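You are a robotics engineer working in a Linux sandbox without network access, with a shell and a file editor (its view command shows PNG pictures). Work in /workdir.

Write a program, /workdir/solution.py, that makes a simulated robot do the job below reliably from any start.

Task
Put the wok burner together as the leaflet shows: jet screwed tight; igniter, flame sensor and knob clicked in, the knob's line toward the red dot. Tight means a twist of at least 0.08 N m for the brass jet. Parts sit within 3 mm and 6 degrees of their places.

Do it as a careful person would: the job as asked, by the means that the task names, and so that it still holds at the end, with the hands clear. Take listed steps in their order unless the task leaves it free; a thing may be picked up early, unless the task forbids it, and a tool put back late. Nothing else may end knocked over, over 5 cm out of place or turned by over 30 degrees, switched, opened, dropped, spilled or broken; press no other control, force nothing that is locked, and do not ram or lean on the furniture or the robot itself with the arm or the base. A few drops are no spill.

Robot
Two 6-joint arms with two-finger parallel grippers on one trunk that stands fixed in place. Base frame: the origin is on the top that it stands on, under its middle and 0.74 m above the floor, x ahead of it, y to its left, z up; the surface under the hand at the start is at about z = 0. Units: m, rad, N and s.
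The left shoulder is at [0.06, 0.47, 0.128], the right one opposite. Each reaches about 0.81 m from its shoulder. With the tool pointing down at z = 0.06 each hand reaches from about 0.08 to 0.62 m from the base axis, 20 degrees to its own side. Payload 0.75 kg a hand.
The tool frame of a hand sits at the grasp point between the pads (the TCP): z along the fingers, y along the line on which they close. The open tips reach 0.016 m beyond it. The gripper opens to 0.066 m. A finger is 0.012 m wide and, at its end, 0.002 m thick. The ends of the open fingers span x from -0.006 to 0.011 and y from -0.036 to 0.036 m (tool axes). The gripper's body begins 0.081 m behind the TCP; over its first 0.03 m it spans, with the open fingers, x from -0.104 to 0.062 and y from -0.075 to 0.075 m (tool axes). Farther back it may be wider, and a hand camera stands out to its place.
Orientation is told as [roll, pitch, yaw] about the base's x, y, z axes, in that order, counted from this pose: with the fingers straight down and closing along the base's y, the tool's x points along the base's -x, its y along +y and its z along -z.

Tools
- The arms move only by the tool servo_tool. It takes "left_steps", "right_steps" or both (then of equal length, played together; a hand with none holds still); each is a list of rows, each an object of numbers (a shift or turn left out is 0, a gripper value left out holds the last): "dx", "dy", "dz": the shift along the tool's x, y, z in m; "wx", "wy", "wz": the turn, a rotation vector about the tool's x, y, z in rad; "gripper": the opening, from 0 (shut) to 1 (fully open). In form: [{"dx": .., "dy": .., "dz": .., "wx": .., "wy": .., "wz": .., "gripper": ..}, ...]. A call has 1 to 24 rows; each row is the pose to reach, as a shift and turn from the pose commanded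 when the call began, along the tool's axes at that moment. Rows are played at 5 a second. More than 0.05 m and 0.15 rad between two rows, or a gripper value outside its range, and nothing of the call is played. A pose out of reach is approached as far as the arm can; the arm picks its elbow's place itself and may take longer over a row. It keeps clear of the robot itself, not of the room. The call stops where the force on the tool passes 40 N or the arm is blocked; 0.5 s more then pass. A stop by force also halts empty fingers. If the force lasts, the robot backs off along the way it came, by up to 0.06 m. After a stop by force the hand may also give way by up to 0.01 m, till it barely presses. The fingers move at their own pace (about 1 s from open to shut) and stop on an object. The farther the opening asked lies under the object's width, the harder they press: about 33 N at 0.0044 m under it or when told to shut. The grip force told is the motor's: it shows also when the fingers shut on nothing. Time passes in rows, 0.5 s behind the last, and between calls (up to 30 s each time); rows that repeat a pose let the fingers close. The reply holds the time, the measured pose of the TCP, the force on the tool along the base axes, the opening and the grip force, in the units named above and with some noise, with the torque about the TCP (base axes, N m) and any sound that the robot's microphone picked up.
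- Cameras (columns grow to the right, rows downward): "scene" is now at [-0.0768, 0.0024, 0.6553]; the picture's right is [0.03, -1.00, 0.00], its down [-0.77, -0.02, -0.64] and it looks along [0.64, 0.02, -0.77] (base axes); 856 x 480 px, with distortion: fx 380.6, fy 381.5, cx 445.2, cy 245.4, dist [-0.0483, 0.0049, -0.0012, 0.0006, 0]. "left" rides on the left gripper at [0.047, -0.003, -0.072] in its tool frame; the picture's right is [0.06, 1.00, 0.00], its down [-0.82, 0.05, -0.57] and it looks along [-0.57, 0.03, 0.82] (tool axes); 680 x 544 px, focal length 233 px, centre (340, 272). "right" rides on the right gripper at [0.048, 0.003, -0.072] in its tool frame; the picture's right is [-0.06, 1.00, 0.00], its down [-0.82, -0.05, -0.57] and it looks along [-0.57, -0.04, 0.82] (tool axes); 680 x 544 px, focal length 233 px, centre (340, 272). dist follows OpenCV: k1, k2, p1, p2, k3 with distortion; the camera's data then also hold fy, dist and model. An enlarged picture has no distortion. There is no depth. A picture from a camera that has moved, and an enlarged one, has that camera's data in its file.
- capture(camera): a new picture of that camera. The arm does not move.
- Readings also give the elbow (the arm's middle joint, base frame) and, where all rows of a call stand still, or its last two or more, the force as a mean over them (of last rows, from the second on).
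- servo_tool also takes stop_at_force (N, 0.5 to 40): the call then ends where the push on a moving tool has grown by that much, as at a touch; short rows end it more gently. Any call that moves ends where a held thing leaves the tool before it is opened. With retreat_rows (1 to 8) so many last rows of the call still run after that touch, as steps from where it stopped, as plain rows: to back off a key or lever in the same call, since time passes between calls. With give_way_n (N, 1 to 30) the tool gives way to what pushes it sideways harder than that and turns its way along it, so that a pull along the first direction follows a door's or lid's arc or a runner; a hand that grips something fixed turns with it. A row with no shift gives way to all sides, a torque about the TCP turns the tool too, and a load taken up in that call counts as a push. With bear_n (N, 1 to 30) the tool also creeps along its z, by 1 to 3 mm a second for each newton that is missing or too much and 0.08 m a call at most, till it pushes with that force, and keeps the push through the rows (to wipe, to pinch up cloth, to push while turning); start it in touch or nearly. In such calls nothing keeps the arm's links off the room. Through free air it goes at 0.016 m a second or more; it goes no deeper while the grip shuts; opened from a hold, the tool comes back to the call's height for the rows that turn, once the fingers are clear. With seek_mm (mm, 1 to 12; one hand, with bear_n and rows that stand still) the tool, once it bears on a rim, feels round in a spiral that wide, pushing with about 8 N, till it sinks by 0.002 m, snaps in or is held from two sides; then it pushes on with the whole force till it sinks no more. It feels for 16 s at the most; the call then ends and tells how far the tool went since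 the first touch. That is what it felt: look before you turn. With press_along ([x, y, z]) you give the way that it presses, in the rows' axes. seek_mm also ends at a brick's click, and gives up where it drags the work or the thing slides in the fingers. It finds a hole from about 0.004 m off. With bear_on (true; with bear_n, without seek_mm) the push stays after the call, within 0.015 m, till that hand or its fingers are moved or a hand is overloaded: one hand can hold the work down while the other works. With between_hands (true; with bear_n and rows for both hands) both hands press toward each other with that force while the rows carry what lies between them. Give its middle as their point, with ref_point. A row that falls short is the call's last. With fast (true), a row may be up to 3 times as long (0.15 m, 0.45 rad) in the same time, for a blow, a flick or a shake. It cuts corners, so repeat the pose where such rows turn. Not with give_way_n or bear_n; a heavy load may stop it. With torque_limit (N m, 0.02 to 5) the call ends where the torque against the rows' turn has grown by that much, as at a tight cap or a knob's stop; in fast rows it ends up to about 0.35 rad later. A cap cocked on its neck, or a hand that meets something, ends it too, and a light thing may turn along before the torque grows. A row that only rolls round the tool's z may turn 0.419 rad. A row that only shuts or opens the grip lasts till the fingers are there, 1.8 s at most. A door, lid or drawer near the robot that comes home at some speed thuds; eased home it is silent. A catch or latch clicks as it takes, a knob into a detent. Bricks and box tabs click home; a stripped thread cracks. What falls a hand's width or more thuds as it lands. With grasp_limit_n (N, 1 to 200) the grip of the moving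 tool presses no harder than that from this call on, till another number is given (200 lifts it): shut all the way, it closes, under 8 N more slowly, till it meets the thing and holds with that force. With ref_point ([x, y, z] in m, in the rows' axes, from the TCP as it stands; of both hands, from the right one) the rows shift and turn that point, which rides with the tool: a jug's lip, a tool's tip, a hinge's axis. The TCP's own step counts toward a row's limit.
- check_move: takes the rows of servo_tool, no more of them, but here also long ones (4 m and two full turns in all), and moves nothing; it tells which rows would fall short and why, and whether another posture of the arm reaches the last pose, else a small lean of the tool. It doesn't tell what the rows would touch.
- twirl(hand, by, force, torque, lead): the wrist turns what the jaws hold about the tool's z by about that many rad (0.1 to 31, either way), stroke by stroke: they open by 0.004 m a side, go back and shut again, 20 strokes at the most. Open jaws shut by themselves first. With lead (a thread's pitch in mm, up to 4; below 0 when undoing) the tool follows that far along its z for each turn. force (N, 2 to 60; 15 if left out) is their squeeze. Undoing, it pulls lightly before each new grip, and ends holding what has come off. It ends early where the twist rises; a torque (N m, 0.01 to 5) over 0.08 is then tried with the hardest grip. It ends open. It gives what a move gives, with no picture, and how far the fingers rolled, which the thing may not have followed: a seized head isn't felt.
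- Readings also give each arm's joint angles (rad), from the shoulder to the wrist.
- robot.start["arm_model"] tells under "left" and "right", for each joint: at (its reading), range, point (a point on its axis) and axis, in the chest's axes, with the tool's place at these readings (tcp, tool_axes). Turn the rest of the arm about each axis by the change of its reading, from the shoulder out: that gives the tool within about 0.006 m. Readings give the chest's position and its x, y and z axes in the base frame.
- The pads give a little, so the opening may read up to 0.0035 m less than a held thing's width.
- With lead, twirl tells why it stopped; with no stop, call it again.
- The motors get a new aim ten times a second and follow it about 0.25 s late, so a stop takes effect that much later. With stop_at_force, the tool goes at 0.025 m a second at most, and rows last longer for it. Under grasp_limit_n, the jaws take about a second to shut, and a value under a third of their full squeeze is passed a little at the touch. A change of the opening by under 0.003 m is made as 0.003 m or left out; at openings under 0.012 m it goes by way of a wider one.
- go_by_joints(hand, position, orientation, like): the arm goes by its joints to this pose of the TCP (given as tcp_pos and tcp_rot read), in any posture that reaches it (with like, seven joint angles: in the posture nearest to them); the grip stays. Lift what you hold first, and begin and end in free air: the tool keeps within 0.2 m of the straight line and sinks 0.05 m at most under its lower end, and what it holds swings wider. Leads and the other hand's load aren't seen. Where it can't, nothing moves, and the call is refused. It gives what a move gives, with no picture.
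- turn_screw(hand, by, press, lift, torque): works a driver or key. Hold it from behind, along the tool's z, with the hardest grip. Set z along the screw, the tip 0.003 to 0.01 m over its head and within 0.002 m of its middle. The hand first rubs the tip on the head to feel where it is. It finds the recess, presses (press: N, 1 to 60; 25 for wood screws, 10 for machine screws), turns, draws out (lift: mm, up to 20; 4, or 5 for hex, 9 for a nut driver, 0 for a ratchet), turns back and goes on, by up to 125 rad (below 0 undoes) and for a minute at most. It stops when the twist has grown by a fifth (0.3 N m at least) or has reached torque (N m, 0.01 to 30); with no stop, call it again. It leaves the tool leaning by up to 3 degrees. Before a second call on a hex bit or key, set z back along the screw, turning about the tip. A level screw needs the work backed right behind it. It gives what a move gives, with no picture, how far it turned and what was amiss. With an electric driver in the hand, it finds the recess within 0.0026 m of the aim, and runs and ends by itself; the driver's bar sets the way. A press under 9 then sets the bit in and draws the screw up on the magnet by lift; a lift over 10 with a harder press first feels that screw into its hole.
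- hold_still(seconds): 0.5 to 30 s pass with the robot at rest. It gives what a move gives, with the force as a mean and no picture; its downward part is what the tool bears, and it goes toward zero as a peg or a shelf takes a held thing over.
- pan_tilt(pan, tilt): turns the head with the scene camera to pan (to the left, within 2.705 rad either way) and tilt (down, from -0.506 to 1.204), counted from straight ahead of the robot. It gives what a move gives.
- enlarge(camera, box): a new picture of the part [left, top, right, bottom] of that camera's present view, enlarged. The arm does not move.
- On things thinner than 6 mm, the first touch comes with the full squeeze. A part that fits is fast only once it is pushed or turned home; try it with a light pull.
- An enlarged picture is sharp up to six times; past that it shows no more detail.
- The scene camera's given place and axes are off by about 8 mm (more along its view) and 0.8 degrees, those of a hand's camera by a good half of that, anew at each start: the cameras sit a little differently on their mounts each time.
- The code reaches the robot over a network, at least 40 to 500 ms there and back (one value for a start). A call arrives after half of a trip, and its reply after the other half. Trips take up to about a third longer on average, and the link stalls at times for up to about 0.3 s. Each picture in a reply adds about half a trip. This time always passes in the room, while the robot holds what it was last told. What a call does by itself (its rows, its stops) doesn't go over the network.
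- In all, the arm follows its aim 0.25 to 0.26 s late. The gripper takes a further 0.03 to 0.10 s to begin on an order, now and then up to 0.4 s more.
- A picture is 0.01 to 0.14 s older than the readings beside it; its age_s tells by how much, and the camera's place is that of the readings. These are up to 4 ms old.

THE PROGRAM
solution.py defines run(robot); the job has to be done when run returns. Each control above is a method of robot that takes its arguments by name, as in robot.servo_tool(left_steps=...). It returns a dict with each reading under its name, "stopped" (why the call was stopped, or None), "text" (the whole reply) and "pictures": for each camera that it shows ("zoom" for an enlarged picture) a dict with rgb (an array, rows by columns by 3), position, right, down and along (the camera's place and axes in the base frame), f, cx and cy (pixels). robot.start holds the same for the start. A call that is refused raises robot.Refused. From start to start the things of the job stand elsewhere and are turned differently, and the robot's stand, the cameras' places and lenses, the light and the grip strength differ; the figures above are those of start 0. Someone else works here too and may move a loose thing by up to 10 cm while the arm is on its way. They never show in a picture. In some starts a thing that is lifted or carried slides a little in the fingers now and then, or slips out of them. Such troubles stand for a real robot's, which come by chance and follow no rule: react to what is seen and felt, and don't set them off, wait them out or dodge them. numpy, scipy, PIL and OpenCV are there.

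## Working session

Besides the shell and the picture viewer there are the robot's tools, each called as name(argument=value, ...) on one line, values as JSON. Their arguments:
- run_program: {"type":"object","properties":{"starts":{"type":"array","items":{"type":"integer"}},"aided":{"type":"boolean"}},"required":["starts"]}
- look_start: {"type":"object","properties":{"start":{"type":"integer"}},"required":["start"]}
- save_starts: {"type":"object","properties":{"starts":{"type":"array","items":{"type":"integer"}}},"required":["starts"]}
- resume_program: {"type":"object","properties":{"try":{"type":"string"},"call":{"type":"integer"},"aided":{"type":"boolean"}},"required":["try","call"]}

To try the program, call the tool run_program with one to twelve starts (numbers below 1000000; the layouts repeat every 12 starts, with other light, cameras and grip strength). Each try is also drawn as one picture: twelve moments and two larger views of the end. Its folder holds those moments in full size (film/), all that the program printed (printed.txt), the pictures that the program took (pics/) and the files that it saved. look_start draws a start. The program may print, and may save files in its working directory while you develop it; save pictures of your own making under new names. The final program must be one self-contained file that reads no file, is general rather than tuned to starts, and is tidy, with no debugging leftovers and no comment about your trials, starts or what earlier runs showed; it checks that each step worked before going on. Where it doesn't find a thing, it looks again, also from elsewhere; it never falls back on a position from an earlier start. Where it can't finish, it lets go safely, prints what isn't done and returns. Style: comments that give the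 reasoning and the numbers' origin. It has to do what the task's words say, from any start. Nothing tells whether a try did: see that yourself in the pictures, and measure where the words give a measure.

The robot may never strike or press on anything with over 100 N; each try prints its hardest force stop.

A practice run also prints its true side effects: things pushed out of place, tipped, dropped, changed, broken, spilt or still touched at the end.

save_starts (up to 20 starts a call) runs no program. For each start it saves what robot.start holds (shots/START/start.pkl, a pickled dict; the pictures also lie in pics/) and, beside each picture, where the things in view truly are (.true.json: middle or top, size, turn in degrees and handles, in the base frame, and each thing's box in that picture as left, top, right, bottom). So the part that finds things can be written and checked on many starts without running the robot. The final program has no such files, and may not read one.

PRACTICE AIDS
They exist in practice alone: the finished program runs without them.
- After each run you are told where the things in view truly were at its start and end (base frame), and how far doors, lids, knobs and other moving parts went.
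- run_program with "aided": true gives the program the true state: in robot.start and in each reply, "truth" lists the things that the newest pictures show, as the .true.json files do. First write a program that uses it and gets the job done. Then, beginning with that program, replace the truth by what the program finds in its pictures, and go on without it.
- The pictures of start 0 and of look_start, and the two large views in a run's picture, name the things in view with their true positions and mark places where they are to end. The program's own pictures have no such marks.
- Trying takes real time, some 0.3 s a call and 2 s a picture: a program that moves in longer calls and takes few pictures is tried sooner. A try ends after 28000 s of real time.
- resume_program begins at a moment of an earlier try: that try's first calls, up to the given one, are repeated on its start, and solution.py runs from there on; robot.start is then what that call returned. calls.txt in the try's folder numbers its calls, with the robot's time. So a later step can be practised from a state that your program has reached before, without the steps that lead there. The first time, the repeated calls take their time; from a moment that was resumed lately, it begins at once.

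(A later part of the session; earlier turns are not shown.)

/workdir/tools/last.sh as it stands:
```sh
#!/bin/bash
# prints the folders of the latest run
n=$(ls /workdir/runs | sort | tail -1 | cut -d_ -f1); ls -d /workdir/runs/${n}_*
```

```bash
cd /workdir && cat tools/ed.py tools/replay.py tools/plans.py tools/first.py tools/l.sh tools/sum.sh tools/build.sh tools/dev.py; ls runs | tail -20; nproc; free -g; df -h . | tail -1
```

```text
def sub(f,a,b,n=1):
    f=f if '/' in f or '.' in f else __import__('glob').glob('/workdir/src/%s_*.py'%f)[0]
    s=open(f).read(); assert a in s,(f,a); open(f,'w').write(s.replace(a,b) if n==0 else s.replace(a,b,n))
def between(f,a,b,new):
    f=f if '/' in f or '.' in f else __import__('glob').glob('/workdir/src/%s_*.py'%f)[0]
    s=open(f).read(); i=s.index(a); j=s.index(b,i) if b else len(s); open(f,'w').write(s[:i]+new+s[j:])
# dev only: replays a logged inspect / measure offline
exec(open('/workdir/tools/dev.py').read()); exec(open('/workdir/tools/hooks.py').read())
_cache={}
def runlog(run):
    if run not in _cache:
        d='/workdir/runs/'+run; L=load(d); files=sorted(glob.glob(d+'/pics/*.png'),key=lambda f:int(os.path.basename(f).split('_')[0]))
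        groups=[list(g) for _,g in itertools.groupby(files,key=lambda f:os.path.basename(f).split('_')[0])]
        withp=[e[0] for e in L if e[3].get('pictures')]
        _cache[run]=L,dict(zip(withp,groups)),records(d)
    return _cache[run]
class Replay:
    Refused=RuntimeError
    def __init__(s,run,n,first=None):
        s.L,s.files,_=runlog(run); s.n=n; s.t=0; L0,f0,_=runlog(first or run)
        s.start=dict(L0[0][3],pictures={f.split('_')[-1][:-4]:pic(f) for f in f0[0]}); s.truth=s.start.get('truth')
    def reply(s,n):
        r=s.L[n][3]
        if r.get('truth'): s.truth=r['truth']
        return dict(r,pictures={f.split('_')[-1][:-4]:pic(f) for f in s.files.get(n,[])})
    def __getattr__(s,name):
        def f(**kw):
            s.n+=1; assert s.L[s.n][1]==name,(s.n,s.L[s.n][1],name); return s.reply(s.n)
        return f
VIEWS=[]
_vi=View.__init__
def _view(self,*a): _vi(self,*a); VIEWS.append(self)
View.__init__=_view
def setup(run,end,kinds=('inspect','measure'),first=None):
    """job in the state before the record that ends at call `end`"""
    rec=[r for r in runlog(run)[2] if r[1]==end and r[2] in kinds][0]
    D.robot=Replay(run,rec[0],first); D.out=sys.stdout; D.rec=None; D.job=job=Job(D.robot); restore(job,rec[4]); VIEWS.clear()
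    args=[[a for a in job.arms if a.name==x[1]][0] if isinstance(x,tuple) and x[0]=='arm' else job.bench.parts[x[1]] if isinstance(x,tuple) and x[0]=='part' else x for x in rec[3]]
    return job,rec,args
def redo(run,end,first=None):
    job,rec,args=setup(run,end,first=first)
    try: getattr(job.eyes,rec[2])(*args)
    except Trouble as e: print('TROUBLE',e)
    return job,args[0],args[1],list(VIEWS)
def show(run,ends,sc=.7,first=None,out='/tmp/a.png',cols=3):
    ims=[]
    for end in ends:
        job,arm,part,views=redo(run,end,first)
        for v in views:
            im=draw(v,[job.bench.fittings],job.bench.things()[1:]+job.eyes.limbs(),color=(255,0,255))
            draw(v,[Body(fingers(arm.gap)[:2],arm.pose)],job.bench.things(),im,(0,200,255))
            if part.T is not None: draw(v,[part],job.bench.solids(part)+job.eyes.limbs(),im)
            ims.append(im)
    mont(ims,cols,out,sc)
if __name__=='__main__' and len(sys.argv)>2: show(sys.argv[1],[int(x) for x in sys.argv[2:]])
# dev: plans for all layouts from logged overviews
__name__='x'; exec(open('/workdir/tools/replay.py').read())
Arm.may_go=lambda s,T:s.foot.distance(carry(T,hand_cloud(24)),.05).min()>8*MM
def layout(k):
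    run='024_start%d'%(132+k); rec=records('/workdir/runs/'+run)[0]
    job,_,_=setup(run,rec[1],(rec[2],)); p=job.bench.parts[2]
    if k in(2,9,11):
        t=[t for t in D.robot.start['truth'] if 'sensor' in t['name']][0]
        p.T=p.about(np.array(t['centre'])-D.base+job.bench.stands.T[:3,3],turn(t['yaw']*DEG*Z)@turn(-np.pi/2*Y))
    return job
if len(sys.argv)>1:
  for k in map(int,sys.argv[1].split(',')):
    job=layout(k); print('LAYOUT',k); D.out=open('/dev/null','w'); P=job.planner
    for p in job.bench.parts:
        seat=job.bench.free(p,p.seats)[0]
        if len(sys.argv)<3 or any(w in p.name for w in sys.argv[2:]):
            t=time.time(); txt=p.name
            try:
                leg=P.leg(p,seat,[]); txt=legtext(P,leg,p)+' %.1fs'%(time.time()-t); t=time.time(); a=leg.arm; G=leg.grip.G
                a.q=a.solve(job.parking(a)); n=[len(P.route(a,leg.start@G@pose(-BACK*Z),leg.grip.gaps[0]))]
                a.q=a.solve(shifted(leg.start@G,(job.bench.rim(p,p.T)+ABOVE)*Z)); a.part,a.grip=p,leg.grip
                n+=[len(P.route(a,job.hand_over(leg,job.bench.rim(p,leg.goal.T)+ABOVE),leg.grip.width))]
                print('  ',txt,n,'%.1fs'%(time.time()-t))
            except Trouble as e: print('  ',txt,'!!',e)
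            for a in job.arms: a.part=a.grip=None; a.q=a.solve(job.parking(a))
        p.T=seat.T; p.seat=seat
# dev: the first overview of a logged run
__name__='x'; exec(open('/workdir/tools/replay.py').read())
def first(run):
    D.robot=R=Replay(run,0); D.out=open('/dev/null','w'); D.rec=None; D.job=job=Job(R)
    B=[t for t in R.start.get('truth',[]) if 'base' in t['name']]
    D.base=np.array(B[0]['centre'])+.0125*heading((B[0]['yaw']+90)*DEG)+[0,0,.013]; D.truth=R.start['truth']
    for a in job.arms: a.jump(a.solve(job.parking(a))); a.parked=True
    views=job.eyes.overview(); job.bench=job.eyes.bench; D.out=sys.stdout; R.truth=D.truth; VIEWS.clear()
    L,files,_=runlog(run); end=[e[0] for e in L if e[1]=='servo_tool'][0]
    vs=views+[View(pic(f),job.eyes.head) for n in sorted(files) if 10<n<end and L[n][2].get('camera')=='scene' for f in files[n]]
    def hv(pts):
        c=np.mean(pts,0); ok=[v for v in vs if v.shows(c+.7*(pts-c)).all()]
        return max(ok,key=lambda v:v.f) if ok else min(views,key=lambda v:abs(v.project(c)[0]/v.size-.5).max())
    job.eyes.head_view=hv
    return job,views
def true_centre(job,kind):
    return [np.array(t['centre'])-D.base+job.bench.stands.T[:3,3] for t in D.truth if kind_of(t['name'])==kind][0]
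#!/bin/bash
# l.sh RUN from to : compact log
awk -v a=${2:-0} -v b=${3:-99999} '$1>=a && $1<=b' /workdir/runs/$1/out.txt | grep -v "seen_at\|find_hand\|track_burner\|side_views\| put  \|take " | sed 's/([0-9.]*s)//; s/  */ /g; s/\[ /[/g; s/ \]/]/g; s/pan support/PS/; s/<run_path>.//; s/\( [01]\.[0-9]*\/[0-9]*\)*\( [01]\.[0-9]*\/[0-9]*\)/\2/' | cut -c1-${W:-170}
#!/bin/bash
for d in ${@:-$(/workdir/tools/last.sh)}; do echo "$(basename $d): done $(grep -c DONE $d/out.txt), calls/t $(tail -1 $d/out.txt | cut -c1-10) $(grep '====' $d/out.txt | tail -1 | sed 's/.*======== //' | cut -c1-36)"; grep -h "RECOVER\| put .*!!\|survey [a-z]" $d/out.txt | sed 's/<run_path>.//; s/ [01]\.[0-9]*\/[0-9]*//g; s/; the commanded pose.*//' | cut -c1-${W:-170}; done
#!/bin/bash
cd /workdir; python3 - <<'P'
import glob
parts=[open('src/_head.txt').read().strip()+'\n'+open('src/a_geom.py').read().strip()]+[open(f).read().strip() for f in sorted(glob.glob('src/[b-z]_*.py'))]
open('solution.py','w').write('\n\n\n'.join(parts)+'\n')
P
import sys, json, glob, os, pickle
os.environ.setdefault("OPENBLAS_NUM_THREADS","1")
sys.path.insert(0,'/workdir/tools')
for _f in sorted(glob.glob('/workdir/src/[a-y]_*.py')):
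    exec(compile(open(_f).read(),_f,'exec'))
from PIL import Image
from devlog import load
np.set_printoptions(precision=2,suppress=True,linewidth=160)
R0=np.diag([-1.,1,-1])
def pic(path):
    d=json.load(open(path[:-4]+'.json')); d['rgb']=np.array(Image.open(path).convert('RGB')); return d
def rawview(path):
    p=pic(path); v=View(p,camera_pose(p)); v.T0=v.T.copy(); v.name=path; return v
def draw(view,bodies,blockers=(),img=None,color=(0,255,0),sc=1):
    if img is None: img=cv2.resize(view.rgb,None,fx=sc,fy=sc,interpolation=cv2.INTER_CUBIC)
    t=Trace(view,bodies,blockers,np.zeros(3))
    for u,v in (t.pixels+.5)*sc-.5:
        cv2.circle(img,(int(round(u*8)),int(round(v*8))),7,color,-1,cv2.LINE_AA,3)
    return img
def mont(ims,cols,out='/tmp/a.png',sc=1,labels=None):
    ims=[cv2.resize(i,None,fx=sc,fy=sc,interpolation=cv2.INTER_AREA) for i in ims]
    h=max(i.shape[0] for i in ims); w=max(i.shape[1] for i in ims)
    W=np.zeros((h*((len(ims)+cols-1)//cols),w*cols,3),np.uint8)
    for k,i in enumerate(ims):
        if labels: cv2.putText(i,str(labels[k]),(3,13),0,0.45,(255,255,0),1,cv2.LINE_AA)
        W[k//cols*h:k//cols*h+i.shape[0],k%cols*w:k%cols*w+i.shape[1]]=i
    Image.fromarray(W).save(out)
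def tcp(r,h): return pose(r[h+'_tcp_pos'],Rotation.from_euler('xyz',r[h+'_tcp_rot']).as_matrix()@R0)
def onplane(v,px,z):
    r=v.rays(np.array(px,float)); return v.eye+r*((z-v.eye[2])/r[:,2])[:,None]
def tw(t): return np.r_[t[:3]/MM,t[3:]/DEG]
def kind_of(n):
    for k in('cover','support','base','tube','head','ring','crown','disc','bezel','jet','igniter','sensor','knob'):
        if k in n: return k
def crop(views,c,bodies,blockers=(),r=.035,n=230,color=(0,255,0)):
    v=min(views,key=lambda v:abs(v.project(c)[0]/v.size-.5).max()); px,dep=v.project(c); s=n/(2*r*v.f/dep)
    A=np.array([[s,0,n/2-s*px[0]],[0,s,n/2-s*px[1]]]); im=cv2.warpAffine(v.rgb,A,(n,n),flags=cv2.INTER_CUBIC)
    if bodies:
        for u,w in Trace(v,bodies,blockers,c).pixels@A[:,:2].T+A[:,2]:
            if abs(u)<1e4 and abs(w)<1e4: cv2.circle(im,(int(u*8),int(w*8)),5,color,-1,cv2.LINE_AA,3)
    return im
023_start142
023_start143
024_start132
024_start133
024_start134
024_start135
024_start136
024_start137
024_start138
024_start139
024_start140
024_start141
024_start142
024_start143
025_start133
026_start133
027_start145
027_start149
027_start153
027_start154
2
               total        used        free      shared  buff/cache   available
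Mem:               3           0           3           0           0           3
Swap:              0           0           0
/dev/vda        252G  5.5G   76G   7% /
```

View /workdir/start0/pics/000_scene.png

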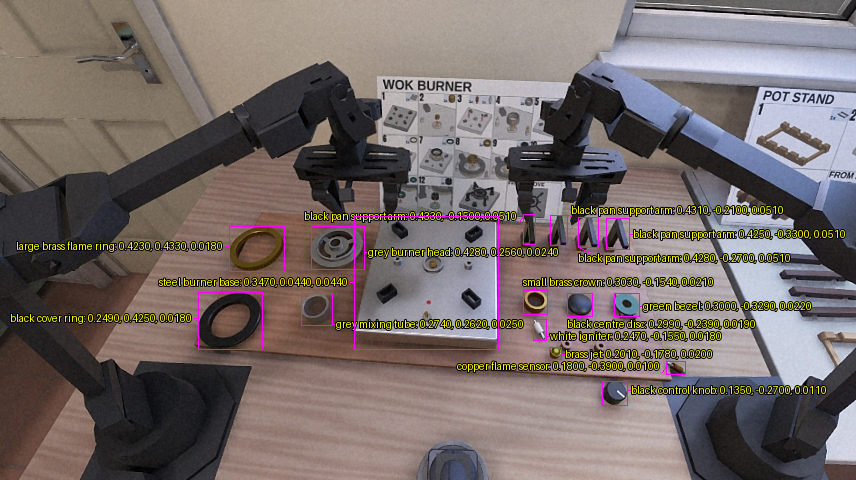

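```bash
cd /workdir && cp -r src bak/src_027 && tools/sum.sh runs/027_start149 runs/027_start154 | grep -v "survey" ; grep -n "====" runs/027_start154/out.txt | cut -c1-80
```

```text
027_start149: done 10, calls/t 1702  1162 pan support FAILED wall 1871 0.65/16
 328   313 put  (0.7s)  !!the burner is not where it was seen
 338   316 put  (0.6s)  !!the burner is not where it was seen
 348   318 put  (0.6s)  !!the burner is not where it was seen
 457   369 put  (0.6s)  !!the burner is not where it was seen
 467   371 put  (0.5s)  !!the burner is not where it was seen
 477   374 put  (0.5s)  !!the burner is not where it was seen
 584   424 put  (0.6s)  !!the burner is not where it was seen
 594   426 put  (0.5s)  !!the burner is not where it was seen
 604   428 put  (0.5s)  !!the burner is not where it was seen
 730   485 put  (0.6s)  !!the burner is not where it was seen
 740   487 put  (0.6s)  !!the burner is not where it was seen
 750   490 put  (0.6s)  !!the burner is not where it was seen
 865   547 put  (0.7s)  !!the burner is not where it was seen
 875   550 put  (0.6s)  !!the burner is not where it was seen
 885   552 put  (0.6s)  !!the burner is not where it was seen
1001   614 put  (0.5s)  !!the burner is not where it was seen
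1011   616 put  (0.5s)  !!the burner is not where it was seen
1021   618 put  (0.5s)  !!the burner is not where it was seen
1115   662 RECOVER Trouble: the flame sensor is not where it was seen
027_start154: done 12, calls/t 1145  1088 pan support FAILED wall 1681 0.85/17
 923   896 put  (0.9s)  !!the burner is not where it was seen
 933   899 put  (0.9s)  !!the burner is not where it was seen
 943   902 put  (0.8s)  !!the burner is not where it was seen
 975   946 RECOVER Trouble: the pan support has slipped out of the right hand
1006   971 put  (0.9s)  !!the burner is not where it was seen
1016   974 put  (1.0s)  !!the burner is not where it was seen
1026   978 put  (0.9s)  !!the burner is not where it was seen
1064  1019 put  (0.9s)  !!the burner is not where it was seen
1074  1022 put  (0.9s)  !!the burner is not where it was seen
1084  1026 put  (0.9s)  !!the burner is not where it was seen
1101  1045 RECOVER Trouble: no hand can bring the pan support to its place
1109  1053 RECOVER Trouble: no hand can bring the pan support to its place
1121  1065 RECOVER Trouble: no hand can bring the pan support to its place
1133  1076 RECOVER Trouble: no hand can bring the pan support to its place
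1145  1088 RECOVER Trouble: no hand can bring the pan support to its place
103: 174   224 install ======== jet DONE wall 337 0.76/1113 0.68/588 0.71/957 0.
154: 231   286 install ======== igniter DONE wall 438 0.74/1377 0.65/454 0.69/10
247: 418   400 install ======== flame sensor DONE wall 602 0.72/1372 0.68/454 0.
282: 467   444 install ======== mixing tube DONE wall 665 0.77/1016 0.77/863 0.7
317: 504   476 install ======== burner head DONE wall 717 0.73/1002 0.60/2308 0.
352: 549   518 install ======== flame ring DONE wall 788 0.73/1467 0.84/1450 0.5
387: 590   557 install ======== cover ring DONE wall 856 0.71/1439 0.67/1718 0.5
422: 639   604 install ======== crown DONE wall 931 0.61/1718 0.82/803 0.61/1648
458: 692   654 install ======== centre disc DONE wall 1000 0.54/429 0.54/429 0.6
522: 768   733 install ======== pan support DONE wall 1128 0.73/1959 0.65/408 0.
585: 842   815 install ======== pan support DONE wall 1275 0.74/2152 0.68/433 0.
624: 897   873 install ======== pan support DONE wall 1365 0.62/1730 0.70/395 0.
791:1145  1088 install ======== pan support FAILED wall 1681 0.85/170 0.71/3936 
```

```bash
cd /workdir && W=200 tools/l.sh 027_start154 640 1110 | head -150
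```

```text
 646 609 survey knob ERR [7.1 -2.9 -0.1] tilt 0/0 0.73/283 
 646 609 leg centre disc n101 tot 5.6 room [12. 12.] | R th30 [lean30 c1.3] [lean30 c1.3] 
 647 616 travel right miss [0.7 -0.3 0.9 0.1 -0. 0.] 
 648 616 inspect right centre disc at [-6.2 -285.1 -45.] tilt 1.0 yaw -2.8 ERR [4.2 -0.5 -0.2] tilt 1/0 0.54/361 
 650 618 move right miss [-0.8 -1.8 0.1 -0.2 -0. -0.] F[-6.2, -5.8, 2.4] gap 58.0 
 651 618 inspect right centre disc at [-7. -284.7 -44.5] tilt 1.2 yaw -2.8 ERR [3.5 -0. 0.2] tilt 1/0 0.53/354 
 653 620 move right miss [-1.1 -1.3 -1.4 -0.1 -0.2 0.] F[-7.0, -6.7, 2.9] gap 58.0 
 661 628 approach right miss [-0.3 -0.3 -0.6 -0. 0. -0.3] F[-5.5, -6.1, 2.2] gap 58.0 
 662 630 jaws F[1.0, 0.3, -0.3] gap 44.7 
 663 631 feel right miss [0.2 0.7 0.8 0.2 -0. -0.2] F[0.7, -0.7, -8.1] gap 44.7 
 664 635 travel right miss [0.8 0.2 -0.2 0.1 0.1 -0.4] 
 668 635 measure right centre disc at [1.2 1.1 64.6] tilt 0.8 yaw 59.8 ERR [-0. 1.3 0.3] tilt 1/1 inhand [-0.6 0.2 0.5 -0.7 -0.2 0.1] 0.56/426 
 680 648 approach right miss [0.1 0.4 -1.7 0.2 0.1 -0.1] F[-5.0, -8.2, -1.2] gap 44.7 
 684 648 measure right centre disc at [-0.2 -0.2 51.8] tilt 0.1 yaw 60.2 ERR [-0.5 0.2 0.5] tilt 0/1 inhand [-0.3 0.2 0.1 -0.6 -0.1 0.1] 0.54/429 
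 685 651 feel right miss [0.4 0.2 3.1 0. 0. -0.1] F[2.8, 2.8, 3.6] gap 44.7 
 686 652 jaws F[8.3, 11.7, 1.7] gap 57.8 
 688 654 move right miss [0.5 0.6 0.9 0.3 -0. -0.2] F[11.2, 16.8, 1.4] gap 57.8 
 692 654 measure right centre disc at [0.3 0.2 44.1] tilt 0.9 yaw 60.2 ERR [0.1 0.7 0.9] tilt 1/0 0.68/687 
 692 654 install ======== centre disc DONE wall 1000 0.68/687 
 699 660 survey knob ERR [7.1 -2.9 -0.1] tilt 0/0 0.74/283 
 699 660 leg PS n14 tot 6.4 room [12. 12.] | R th15 [lean15 c0.2] [-76. -76. 0.][lean15 c0.1] | L th-0 [lean0 c0.1] [lean0 c0.0] 
 700 665 travel right miss [-0.6 -1.2 3.3 0. -0.1 -0.1] 
 701 665 inspect right PS at [105.6 -369.4 -47.8] tilt 2.2 yaw 0.0 ERR [5.7 1.9 -2.2] tilt 2/0 0.89/146 
 703 668 move right miss [0.8 0.3 2.2 -0. -0.4 0.1] F[2.8, 1.5, 4.6] gap 22.0 
 704 668 inspect right PS at [105.4 -369.7 -48.] tilt 2.1 yaw 0.1 ERR [5.5 1.7 -2.5] tilt 2/0 0.87/146 
 706 670 move right miss [0.5 -0.6 0.6 0. -0.1 -0.1] F[10.0, 2.0, 1.9] gap 22.0 
 707 671 jaws F[-2.7, -1.6, 0.1] gap 9.7 
 708 673 feel right miss [-1.2 -0.4 -1.1 -0.1 0.1 -0.] F[-0.3, -0.3, -7.6] gap 9.7 
 709 679 travel right miss [-1.7 1.3 2.7 0.2 -0.3 0.3] 
 713 679 measure right PS at [-79.8 -77.6 38.1] tilt 2.2 yaw -135.2 ERR [1.1 -0.1 -0.2] tilt 2/2 inhand [2.1 -0.3 -2.9 0.5 2.4 0.1] 0.66/398 
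 721 688 approach right miss [-0. 0.3 -0.7 -0.1 -0.2 0.1] F[1.2, 3.0, 3.3] gap 9.7 
 725 688 measure right PS at [-76.3 -76.2 19.9] tilt 0.2 yaw -135.0 ERR [0.5 -0.9 -0.4] tilt 0/1 inhand [2.1 -0.2 -2.8 0.4 2.3 0.3] 0.66/379 
 726 692 feel right miss [0.3 0.5 2.7 0.1 -0.3 0.3] F[-2.3, -3.6, 3.8] gap 9.7 
 727 693 jaws F[1.2, 2.1, -0.7] gap 21.7 
 729 695 move right miss [0.7 -0.9 1.4 -0. 0.1 -0.1] F[-0.3, -1.6, -6.4] gap 21.7 
 733 695 measure right PS at [-76.7 -76.2 -0.3] tilt 0.3 yaw -135.2 ERR [0.4 -0.9 -0.8] tilt 0/0 0.73/348 
 733 695 leg PS n2 tot 3.1 room [12. 12.] | L th-0 [lean-0 c0.1] [lean0 c0.0] 
 735 705 travel left miss [-0.1 0.6 0.1 -0.2 0.1 -0.3] 
 736 705 inspect left PS at [-76. -76.7 -1.] tilt 0.8 yaw -135.3 ERR [0.5 -1.1 -1.3] tilt 1/0 0.72/148 
 738 707 move left miss [-0.5 -0.2 0.1 -0.1 -0. -0.3] F[11.3, -17.6, 3.0] gap 22.0 
 739 707 inspect left PS at [-76. -76. -1.4] tilt 0.9 yaw -135.3 ERR [0.5 -0.6 -1.7] tilt 1/0 0.78/146 
 741 709 move left miss [-0.3 -0.2 -2.1 -0.1 -0.1 -0.1] F[2.3, -3.6, 4.0] gap 22.0 
 745 713 approach left miss [-0.1 -0. 0.5 -0.1 -0.1 0.2] F[0.4, -1.2, 3.8] gap 22.0 
 746 715 jaws F[-3.1, 6.7, -0.4] gap 9.7 
 747 716 feel left miss [-0.2 0.2 0.8 -0. -0. 0.1] F[-9.8, 14.9, -7.6] gap 9.7 
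 748 720 travel left miss [0.8 0. 0.7 0.1 -0.2 0.3] 
 752 720 measure left PS at [-75.8 76.3 34.3] tilt 1.5 yaw 135.9 ERR [-1.2 -0.1 -0.7] tilt 2/1 inhand [0.2 -0.2 -1. 0.2 1.3 -0.3] 0.64/409 
 756 726 approach left miss [0. -0.1 -0.5 0. -0.2 -0.] F[-1.8, 2.1, 1.2] gap 9.7 
 760 726 measure left PS at [-76.2 76.5 19.8] tilt 0.4 yaw 135.3 ERR [-0.9 -0.1 -1.4] tilt 0/0 inhand [0.3 -0.1 -0.7 -0. 1.1 -0.6] 0.65/408 
 761 729 feel left miss [0.3 0. 2.7 -0. -0. 0.1] F[1.2, -3.1, 13.0] gap 9.7 
 762 731 jaws F[0.8, -1.5, -0.9] gap 21.7 
 764 733 move left miss [0. -0.1 0.6 0.2 -0.1 0.1] F[0.9, -0.2, -5.5] gap 21.7 
 768 733 measure left PS at [-76.2 76.5 -0.7] tilt 0.1 yaw 135.3 ERR [-0.7 -0.2 -1.1] tilt 0/0 0.70/427 
 768 733 install ======== PS DONE wall 1128 0.70/427 
 775 737 survey knob ERR [7.1 -2.9 -0.1] tilt 0/0 0.74/283 
 775 737 leg PS n12 tot 6.7 room [12. 12.] | R th-15 [lean-15 c0.2] [-76. -76. 0.][lean-15 c0.2] | L th-0 [lean0 c0.1] [lean0 c0.1] 
 776 743 travel right miss [0.6 0.8 -0.5 0.3 -0.1 0.1] 
 777 743 inspect right PS at [107.3 -310.9 -45.9] tilt 1.2 yaw -0.2 ERR [5. 1.4 -0.8] tilt 1/0 0.93/95 
 779 745 move right miss [-0.2 -0.3 1.1 -0.2 -0. 0.] F[19.7, 8.0, 2.3] gap 22.5 
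 780 745 inspect right PS at [107.1 -311.8 -47.2] tilt 1.3 yaw -0.3 ERR [4.7 0.8 -2.3] tilt 1/0 0.96/121 
 782 748 move right miss [-0.4 0. -0.1 0.1 0.1 -0.2] F[19.3, 8.3, 0.6] gap 22.5 
 783 749 jaws F[1.4, -0.2, 0.8] gap 9.7 
 784 751 feel right miss [-0.7 -0.4 -1. -0.1 0.2 0.1] F[-0.5, -0.3, -7.2] gap 9.7 
 786 761 travel right miss [0.4 -0.9 -0.8 0.1 -0.2 0.2] 
 790 761 measure right PS at [-76.5 -79.2 33.8] tilt 1.3 yaw -135.5 ERR [0.7 -0.3 -0.] tilt 1/1 inhand [-1.8 0.6 -2.3 -0.5 -1.4 0.2] 0.72/329 
 798 770 approach right miss [-0.2 -0.4 -0.9 0. 0.1 0.] F[-1.2, -3.3, 0.5] gap 9.7 
 802 770 measure right PS at [-76.5 -76.7 19.7] tilt 0.1 yaw -135.0 ERR [0.5 -0.5 -0.6] tilt 0/1 inhand [-1.8 0.5 -2.1 -0.5 -1.3 0.3] 0.72/324 
 803 774 feel right miss [0.3 0.5 3.3 0.2 -0.2 0.] F[2.3, 2.5, 6.3] gap 9.7 
 804 775 jaws F[-0.9, -2.3, -2.5] gap 21.7 
 806 777 move right miss [0.6 -0.5 -0.7 -0. 0.1 -0.1] F[0.0, -0.8, -6.2] gap 21.7 
 810 777 measure right PS at [-76.6 -76.3 0.] tilt 0.5 yaw -135.0 ERR [0.4 -0.7 -0.5] tilt 0/0 0.76/332 
 810 777 leg PS n2 tot 3.2 room [12. 12.] | L th-0 [lean-0 c0.1] [lean0 c0.1] 
 812 788 travel left miss [-2.3 -1.8 0.7 -0.1 -0.1 0.1] 
 813 788 inspect left PS at [-76.3 -76.4 0.] tilt 0.3 yaw -135.2 ERR [0.4 -1. -0.4] tilt 0/0 0.71/148 
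 815 791 move left miss [-0.2 -0.2 1.3 -0.2 -0.3 -0.2] F[10.8, -18.3, 4.0] gap 22.2 
 816 791 inspect left PS at [-76.2 -76. -0.5] tilt 0.3 yaw -135.3 ERR [0.5 -0.6 -0.8] tilt 0/0 0.74/145 
 818 793 move left miss [-0.7 0.4 -0.2 0.1 0.2 -0.2] F[-0.2, 2.9, 2.5] gap 22.2 
 819 794 jaws F[-0.8, 2.6, -1.1] gap 9.7 
 820 796 feel left miss [-0.3 0.1 -1.2 -0. -0. 0.1] F[-9.9, 15.3, -6.7] gap 9.7 
 822 803 travel left miss [-0.5 0.7 -0.2 -0. -0.1 0.4] 
 826 803 measure left PS at [75.6 76.7 32.6] tilt 1.0 yaw 45.8 ERR [-1. 1.4 -1.1] tilt 1/1 inhand [0.2 -1. -0.7 0.9 0.7 -0.6] 0.67/444 
 830 808 approach left miss [0.2 -0.3 -0.5 0.1 -0.2 0.3] F[16.6, -12.7, 1.2] gap 9.7 
 834 808 measure left PS at [76.8 76.1 19.7] tilt 0.0 yaw 45.2 ERR [-0.8 1.7 -0.7] tilt 0/0 inhand [0.1 -1.1 -0.5 1. 0.5 -0.6] 0.68/433 
 835 812 feel left miss [-0.3 0.4 2.8 -0.1 0. 0.] F[9.5, -6.7, 7.8] gap 9.7 
 836 813 jaws F[0.8, -0.4, -0.9] gap 21.7 
 838 815 move left miss [-0.1 0.1 1.7 -0. -0.2 0.1] F[0.4, 0.5, -5.8] gap 21.7 
 842 815 measure left PS at [76.5 76.4 -0.6] tilt 0.1 yaw 45.1 ERR [-1.4 2.1 -0.9] tilt 0/0 0.75/410 
 842 815 install ======== PS DONE wall 1275 0.75/410 
 849 820 survey knob ERR [7.1 -2.9 -0.1] tilt 0/0 0.74/283 
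 849 820 leg PS n2 tot 6.6 room [12. 12.] | R th-45 [lean-45 c1.0] [lean-45 c2.5] 
 851 828 travel right miss [-1.4 -0.4 1.2 -0. 0.3 0.1] 
 852 828 inspect right PS at [109.2 -255.5 -44.2] tilt 3.4 yaw -0.9 ERR [5.2 -1.2 0.1] tilt 3/0 0.68/171 
 854 830 move right miss [-1.3 -0. 0.7 -0. 0.2 -0.] F[-10.3, -4.6, 0.6] gap 35.0 
 855 830 inspect right PS at [109. -252.6 -44.6] tilt 1.3 yaw -0.8 ERR [5.1 0.3 -0.1] tilt 1/0 0.82/147 
 857 832 move right miss [-0.5 0. -1. -0.2 0.3 -0.1] F[-6.4, -3.5, 1.6] gap 35.0 
 858 834 jaws F[-3.0, 0.3, 0.0] gap 23.5 
 859 836 feel right miss [0. -0.5 -0.3 -0. 0.1 -0.] F[-0.1, -0.4, -8.5] gap 23.5 
 861 848 travel right miss [1.5 -0.6 1.1 0.2 -0.1 -0.2] 
 865 848 measure right PS at [84.5 -69.3 30.8] tilt 2.0 yaw -45.2 ERR [1. 2.1 -1.3] tilt 2/2 inhand [5.5 -0.2 8.1 0. 1.7 0.5] 0.74/406 
 877 861 approach right miss [-0. -0. 0.2 0. -0. -0.1] F[1.7, 2.2, 3.5] gap 23.2 
 881 861 measure right PS at [75.9 -77.2 21.2] tilt 0.6 yaw -44.9 ERR [1. 0.8 -1.2] tilt 1/0 inhand [5. 0.1 7.3 -0.1 1.1 0.4] 0.71/392 
 885 866 approach right miss [-0.1 -0.3 0.3 -0. -0.2 0.1] F[1.1, 2.3, 2.9] gap 23.2 
 889 866 measure right PS at [76.4 -76.3 21.] tilt 0.7 yaw -45.1 ERR [1. 1.2 -1.4] tilt 1/1 inhand [5.4 0. 7.5 -0.3 1.6 0.6] 0.70/395 
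 890 870 feel right miss [0.5 0.4 2. 0.2 -0.3 -0.2] F[0.1, 0.2, 6.2] gap 23.2 
 891 871 jaws F[0.4, -1.7, -1.6] gap 35.2 
 893 873 move right miss [-0.3 -1.4 -1. -0.5 0.1 -0.] F[9.9, 10.5, -1.4] gap 35.2 
 897 873 measure right PS at [76.6 -75.8 -0.7] tilt 0.1 yaw -45.1 ERR [1.7 1.9 -1.1] tilt 0/0 0.76/380 
 897 873 install ======== PS DONE wall 1365 0.76/380 
 904 880 survey knob ERR [7.1 -2.9 -0.1] tilt 0/0 0.72/283 
 904 880 leg PS n6 tot 6.6 room [12. 12.] | R th15 [lean15 c0.1] [108. -370. -45.][lean15 c0.1] | R th15 [lean15 c0.2] [lean15 c0.1] 
 905 886 travel right miss [0.1 -0. -0.2 -0. 0.1 0.2] 
 906 886 inspect right PS at [109.9 -189.4 -46.5] tilt 1.1 yaw 0.2 ERR [4.8 2.2 -2.3] tilt 1/0 0.94/104 
 908 888 move right miss [-0.6 -0.4 0.9 -0.3 0.2 0.3] F[1.6, 2.1, 4.2] gap 22.2 
 909 888 inspect right PS at [109.4 -189.8 -47.2] tilt 0.3 yaw 0.3 ERR [5.1 1.9 -2.5] tilt 0/0 0.94/90 
 911 890 move right miss [-0.5 -0.4 -0.5 0.1 0.1 -0.3] F[-8.1, -6.8, 0.0] gap 22.2 
 912 892 jaws F[3.9, 3.8, 0.9] gap 9.7 
 913 894 feel right miss [0.5 -0. -0.4 -0.1 0. 0.] F[-1.2, -0.3, -8.9] gap 9.7 
 914 896 travel right miss [1.1 -1.5 -3.7 -0.3 0.2 -0.1] 
 923 896 measure right PS at [108.9 -371.7 -16.2] tilt 0.4 yaw -0.0 ERR [7.8 1.2 -2.5] tilt 0/0 inhand [-0.6 -0.1 -0.2 0. -0.1 -0.2] 0.71/3936 !!the burner is not where it was seen
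 924 899 travel right miss [-0.6 -1.1 -0.7 -0.2 0.3 -0.1] 
 933 899 measure right PS at [107.1 -371.2 -13.2] tilt 0.3 yaw -0.1 ERR [8. 0.7 -2.5] tilt 0/0 inhand [-0.6 -0.1 -0.2 0. -0.1 -0.2] 0.71/3936 !!the burner is not where it was seen
 934 902 travel right miss [-0.3 -0.7 -0.5 -0.2 0.2 -0.1] 
 943 902 measure right PS at [107.5 -370.8 -13.] tilt 0.2 yaw -0.1 ERR [8.3 1.1 -2.3] tilt 0/0 inhand [-0.6 -0.1 -0.2 0. -0.1 -0.2] 0.71/3936 !!the burner is not where it was seen
 944 907 travel right miss [-0.9 -0.7 -3.4 -0.3 0.4 0.] 
 948 911 approach right miss [0.2 0.2 -0.8 -0. -0. 0.1] F[0.9, 1.5, 1.7] gap 9.7 
 949 914 feel right miss [0.1 0.1 0. 0. -0. 0.] F[3.5, 2.2, 5.0] gap 9.7 
 950 915 jaws F[-0.2, -0.9, -0.9] gap 21.7 
 952 917 move right miss [-0.5 1.1 2.7 0.1 -0.2 0.] F[7.1, 7.9, -0.7] gap 21.7 
 959 921 survey PS? ERR [4.3 1.8 -2.5] tilt 0/0; knob ERR [7.1 -2.9 -0.1] tilt 0/0 0.73/283 
 960 926 travel right miss [-2.3 -1.6 -1.2 -0.2 0.2 0.2] 
 961 926 inspect right PS at [110.1 -188.4 -46.7] tilt 0.9 yaw -0.4 ERR [4.3 3. -2.3] tilt 1/0 0.94/90 
 961 926 leg PS n12 tot 7.5 room [12. 12.] | R th-15 [lean-16 c1.0] [108. -370. -45.][lean-15 c0.2] | R th15 [lean15 c0.2] [lean15 c0.1] 
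 963 934 travel right miss [0.6 0.1 0.5 0. -0.1 -0.3] 
 964 934 inspect right PS at [105.5 -188.3 -47.7] tilt 2.8 yaw -0.3 ERR [2. 3. -1.9] tilt 3/0 0.95/94 
 966 936 move right miss [-0.1 -0.2 0.1 0.1 -0. 0.1] F[-11.7, -9.7, -1.9] gap 22.2 
 967 936 inspect right PS at [104.4 -187.2 -48.6] tilt 3.8 yaw -0.2 ERR [1.5 3.7 -2.5] tilt 4/0 0.95/142 
 969 938 move right miss [-0.4 -0.7 -1.5 -0.3 0.1 0.] F[-0.1, 0.5, 3.6] gap 22.2 
 973 942 approach right miss [0.1 0.3 0.5 -0.1 -0. 0.] F[-0.5, 0.4, 3.9] gap 22.2 
 974 943 jaws F[-1.2, -0.6, 0.4] gap 9.7 
 975 946 feel right miss [0.5 -1. 4.6 0.3 -0.4 -0.4] F[-0.1, -0.5, -0.4] gap 0.0 stopped in row 6 (right hand): the held thing left the tool; the commanded pose is now the measured one !!the PS has sl
 975 946 RECOVER Trouble: the PS has slipped out of the right hand
 976 947 jaws F[3.2, 3.2, -3.3] gap 6.0 
 978 949 move right miss [0.3 -0.6 1.4 -0. -0. -0.2] F[2.8, 2.7, -4.4] gap 6.0 
 985 953 survey PS? ERR [3.1 2.5 14.9] tilt 4/0; knob ERR [7.1 -2.9 -0.1] tilt 0/0 0.74/283 
 986 958 travel right miss [-0.2 -2.4 -0.2 -0.3 0.4 0.] 
 987 958 inspect right PS at [108.5 -189.7 -44.9] tilt 0.6 yaw -1.0 ERR [3.9 2. -0.4] tilt 1/0 0.74/137 
 987 958 leg PS n8 tot 7.5 room [12. 12.] | R th15 [lean15 c1.1] [108. -370. -45.][lean15 c0.1] | R th7 [lean8 c0.2] [lean8 c0.1] 
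 988 961 travel right miss [0.3 -0. 1.7 0.1 -0.1 0.1] 
 989 961 inspect right PS at [108.7 -189. -47.4] tilt 0.7 yaw -0.5 ERR [4.7 2.5 -2.6] tilt 1/0 0.94/104 
 991 963 move right miss [0.4 0.5 1.1 0.2 -0. -0.2] F[2.7, 2.5, 4.5] gap 22.2 
```

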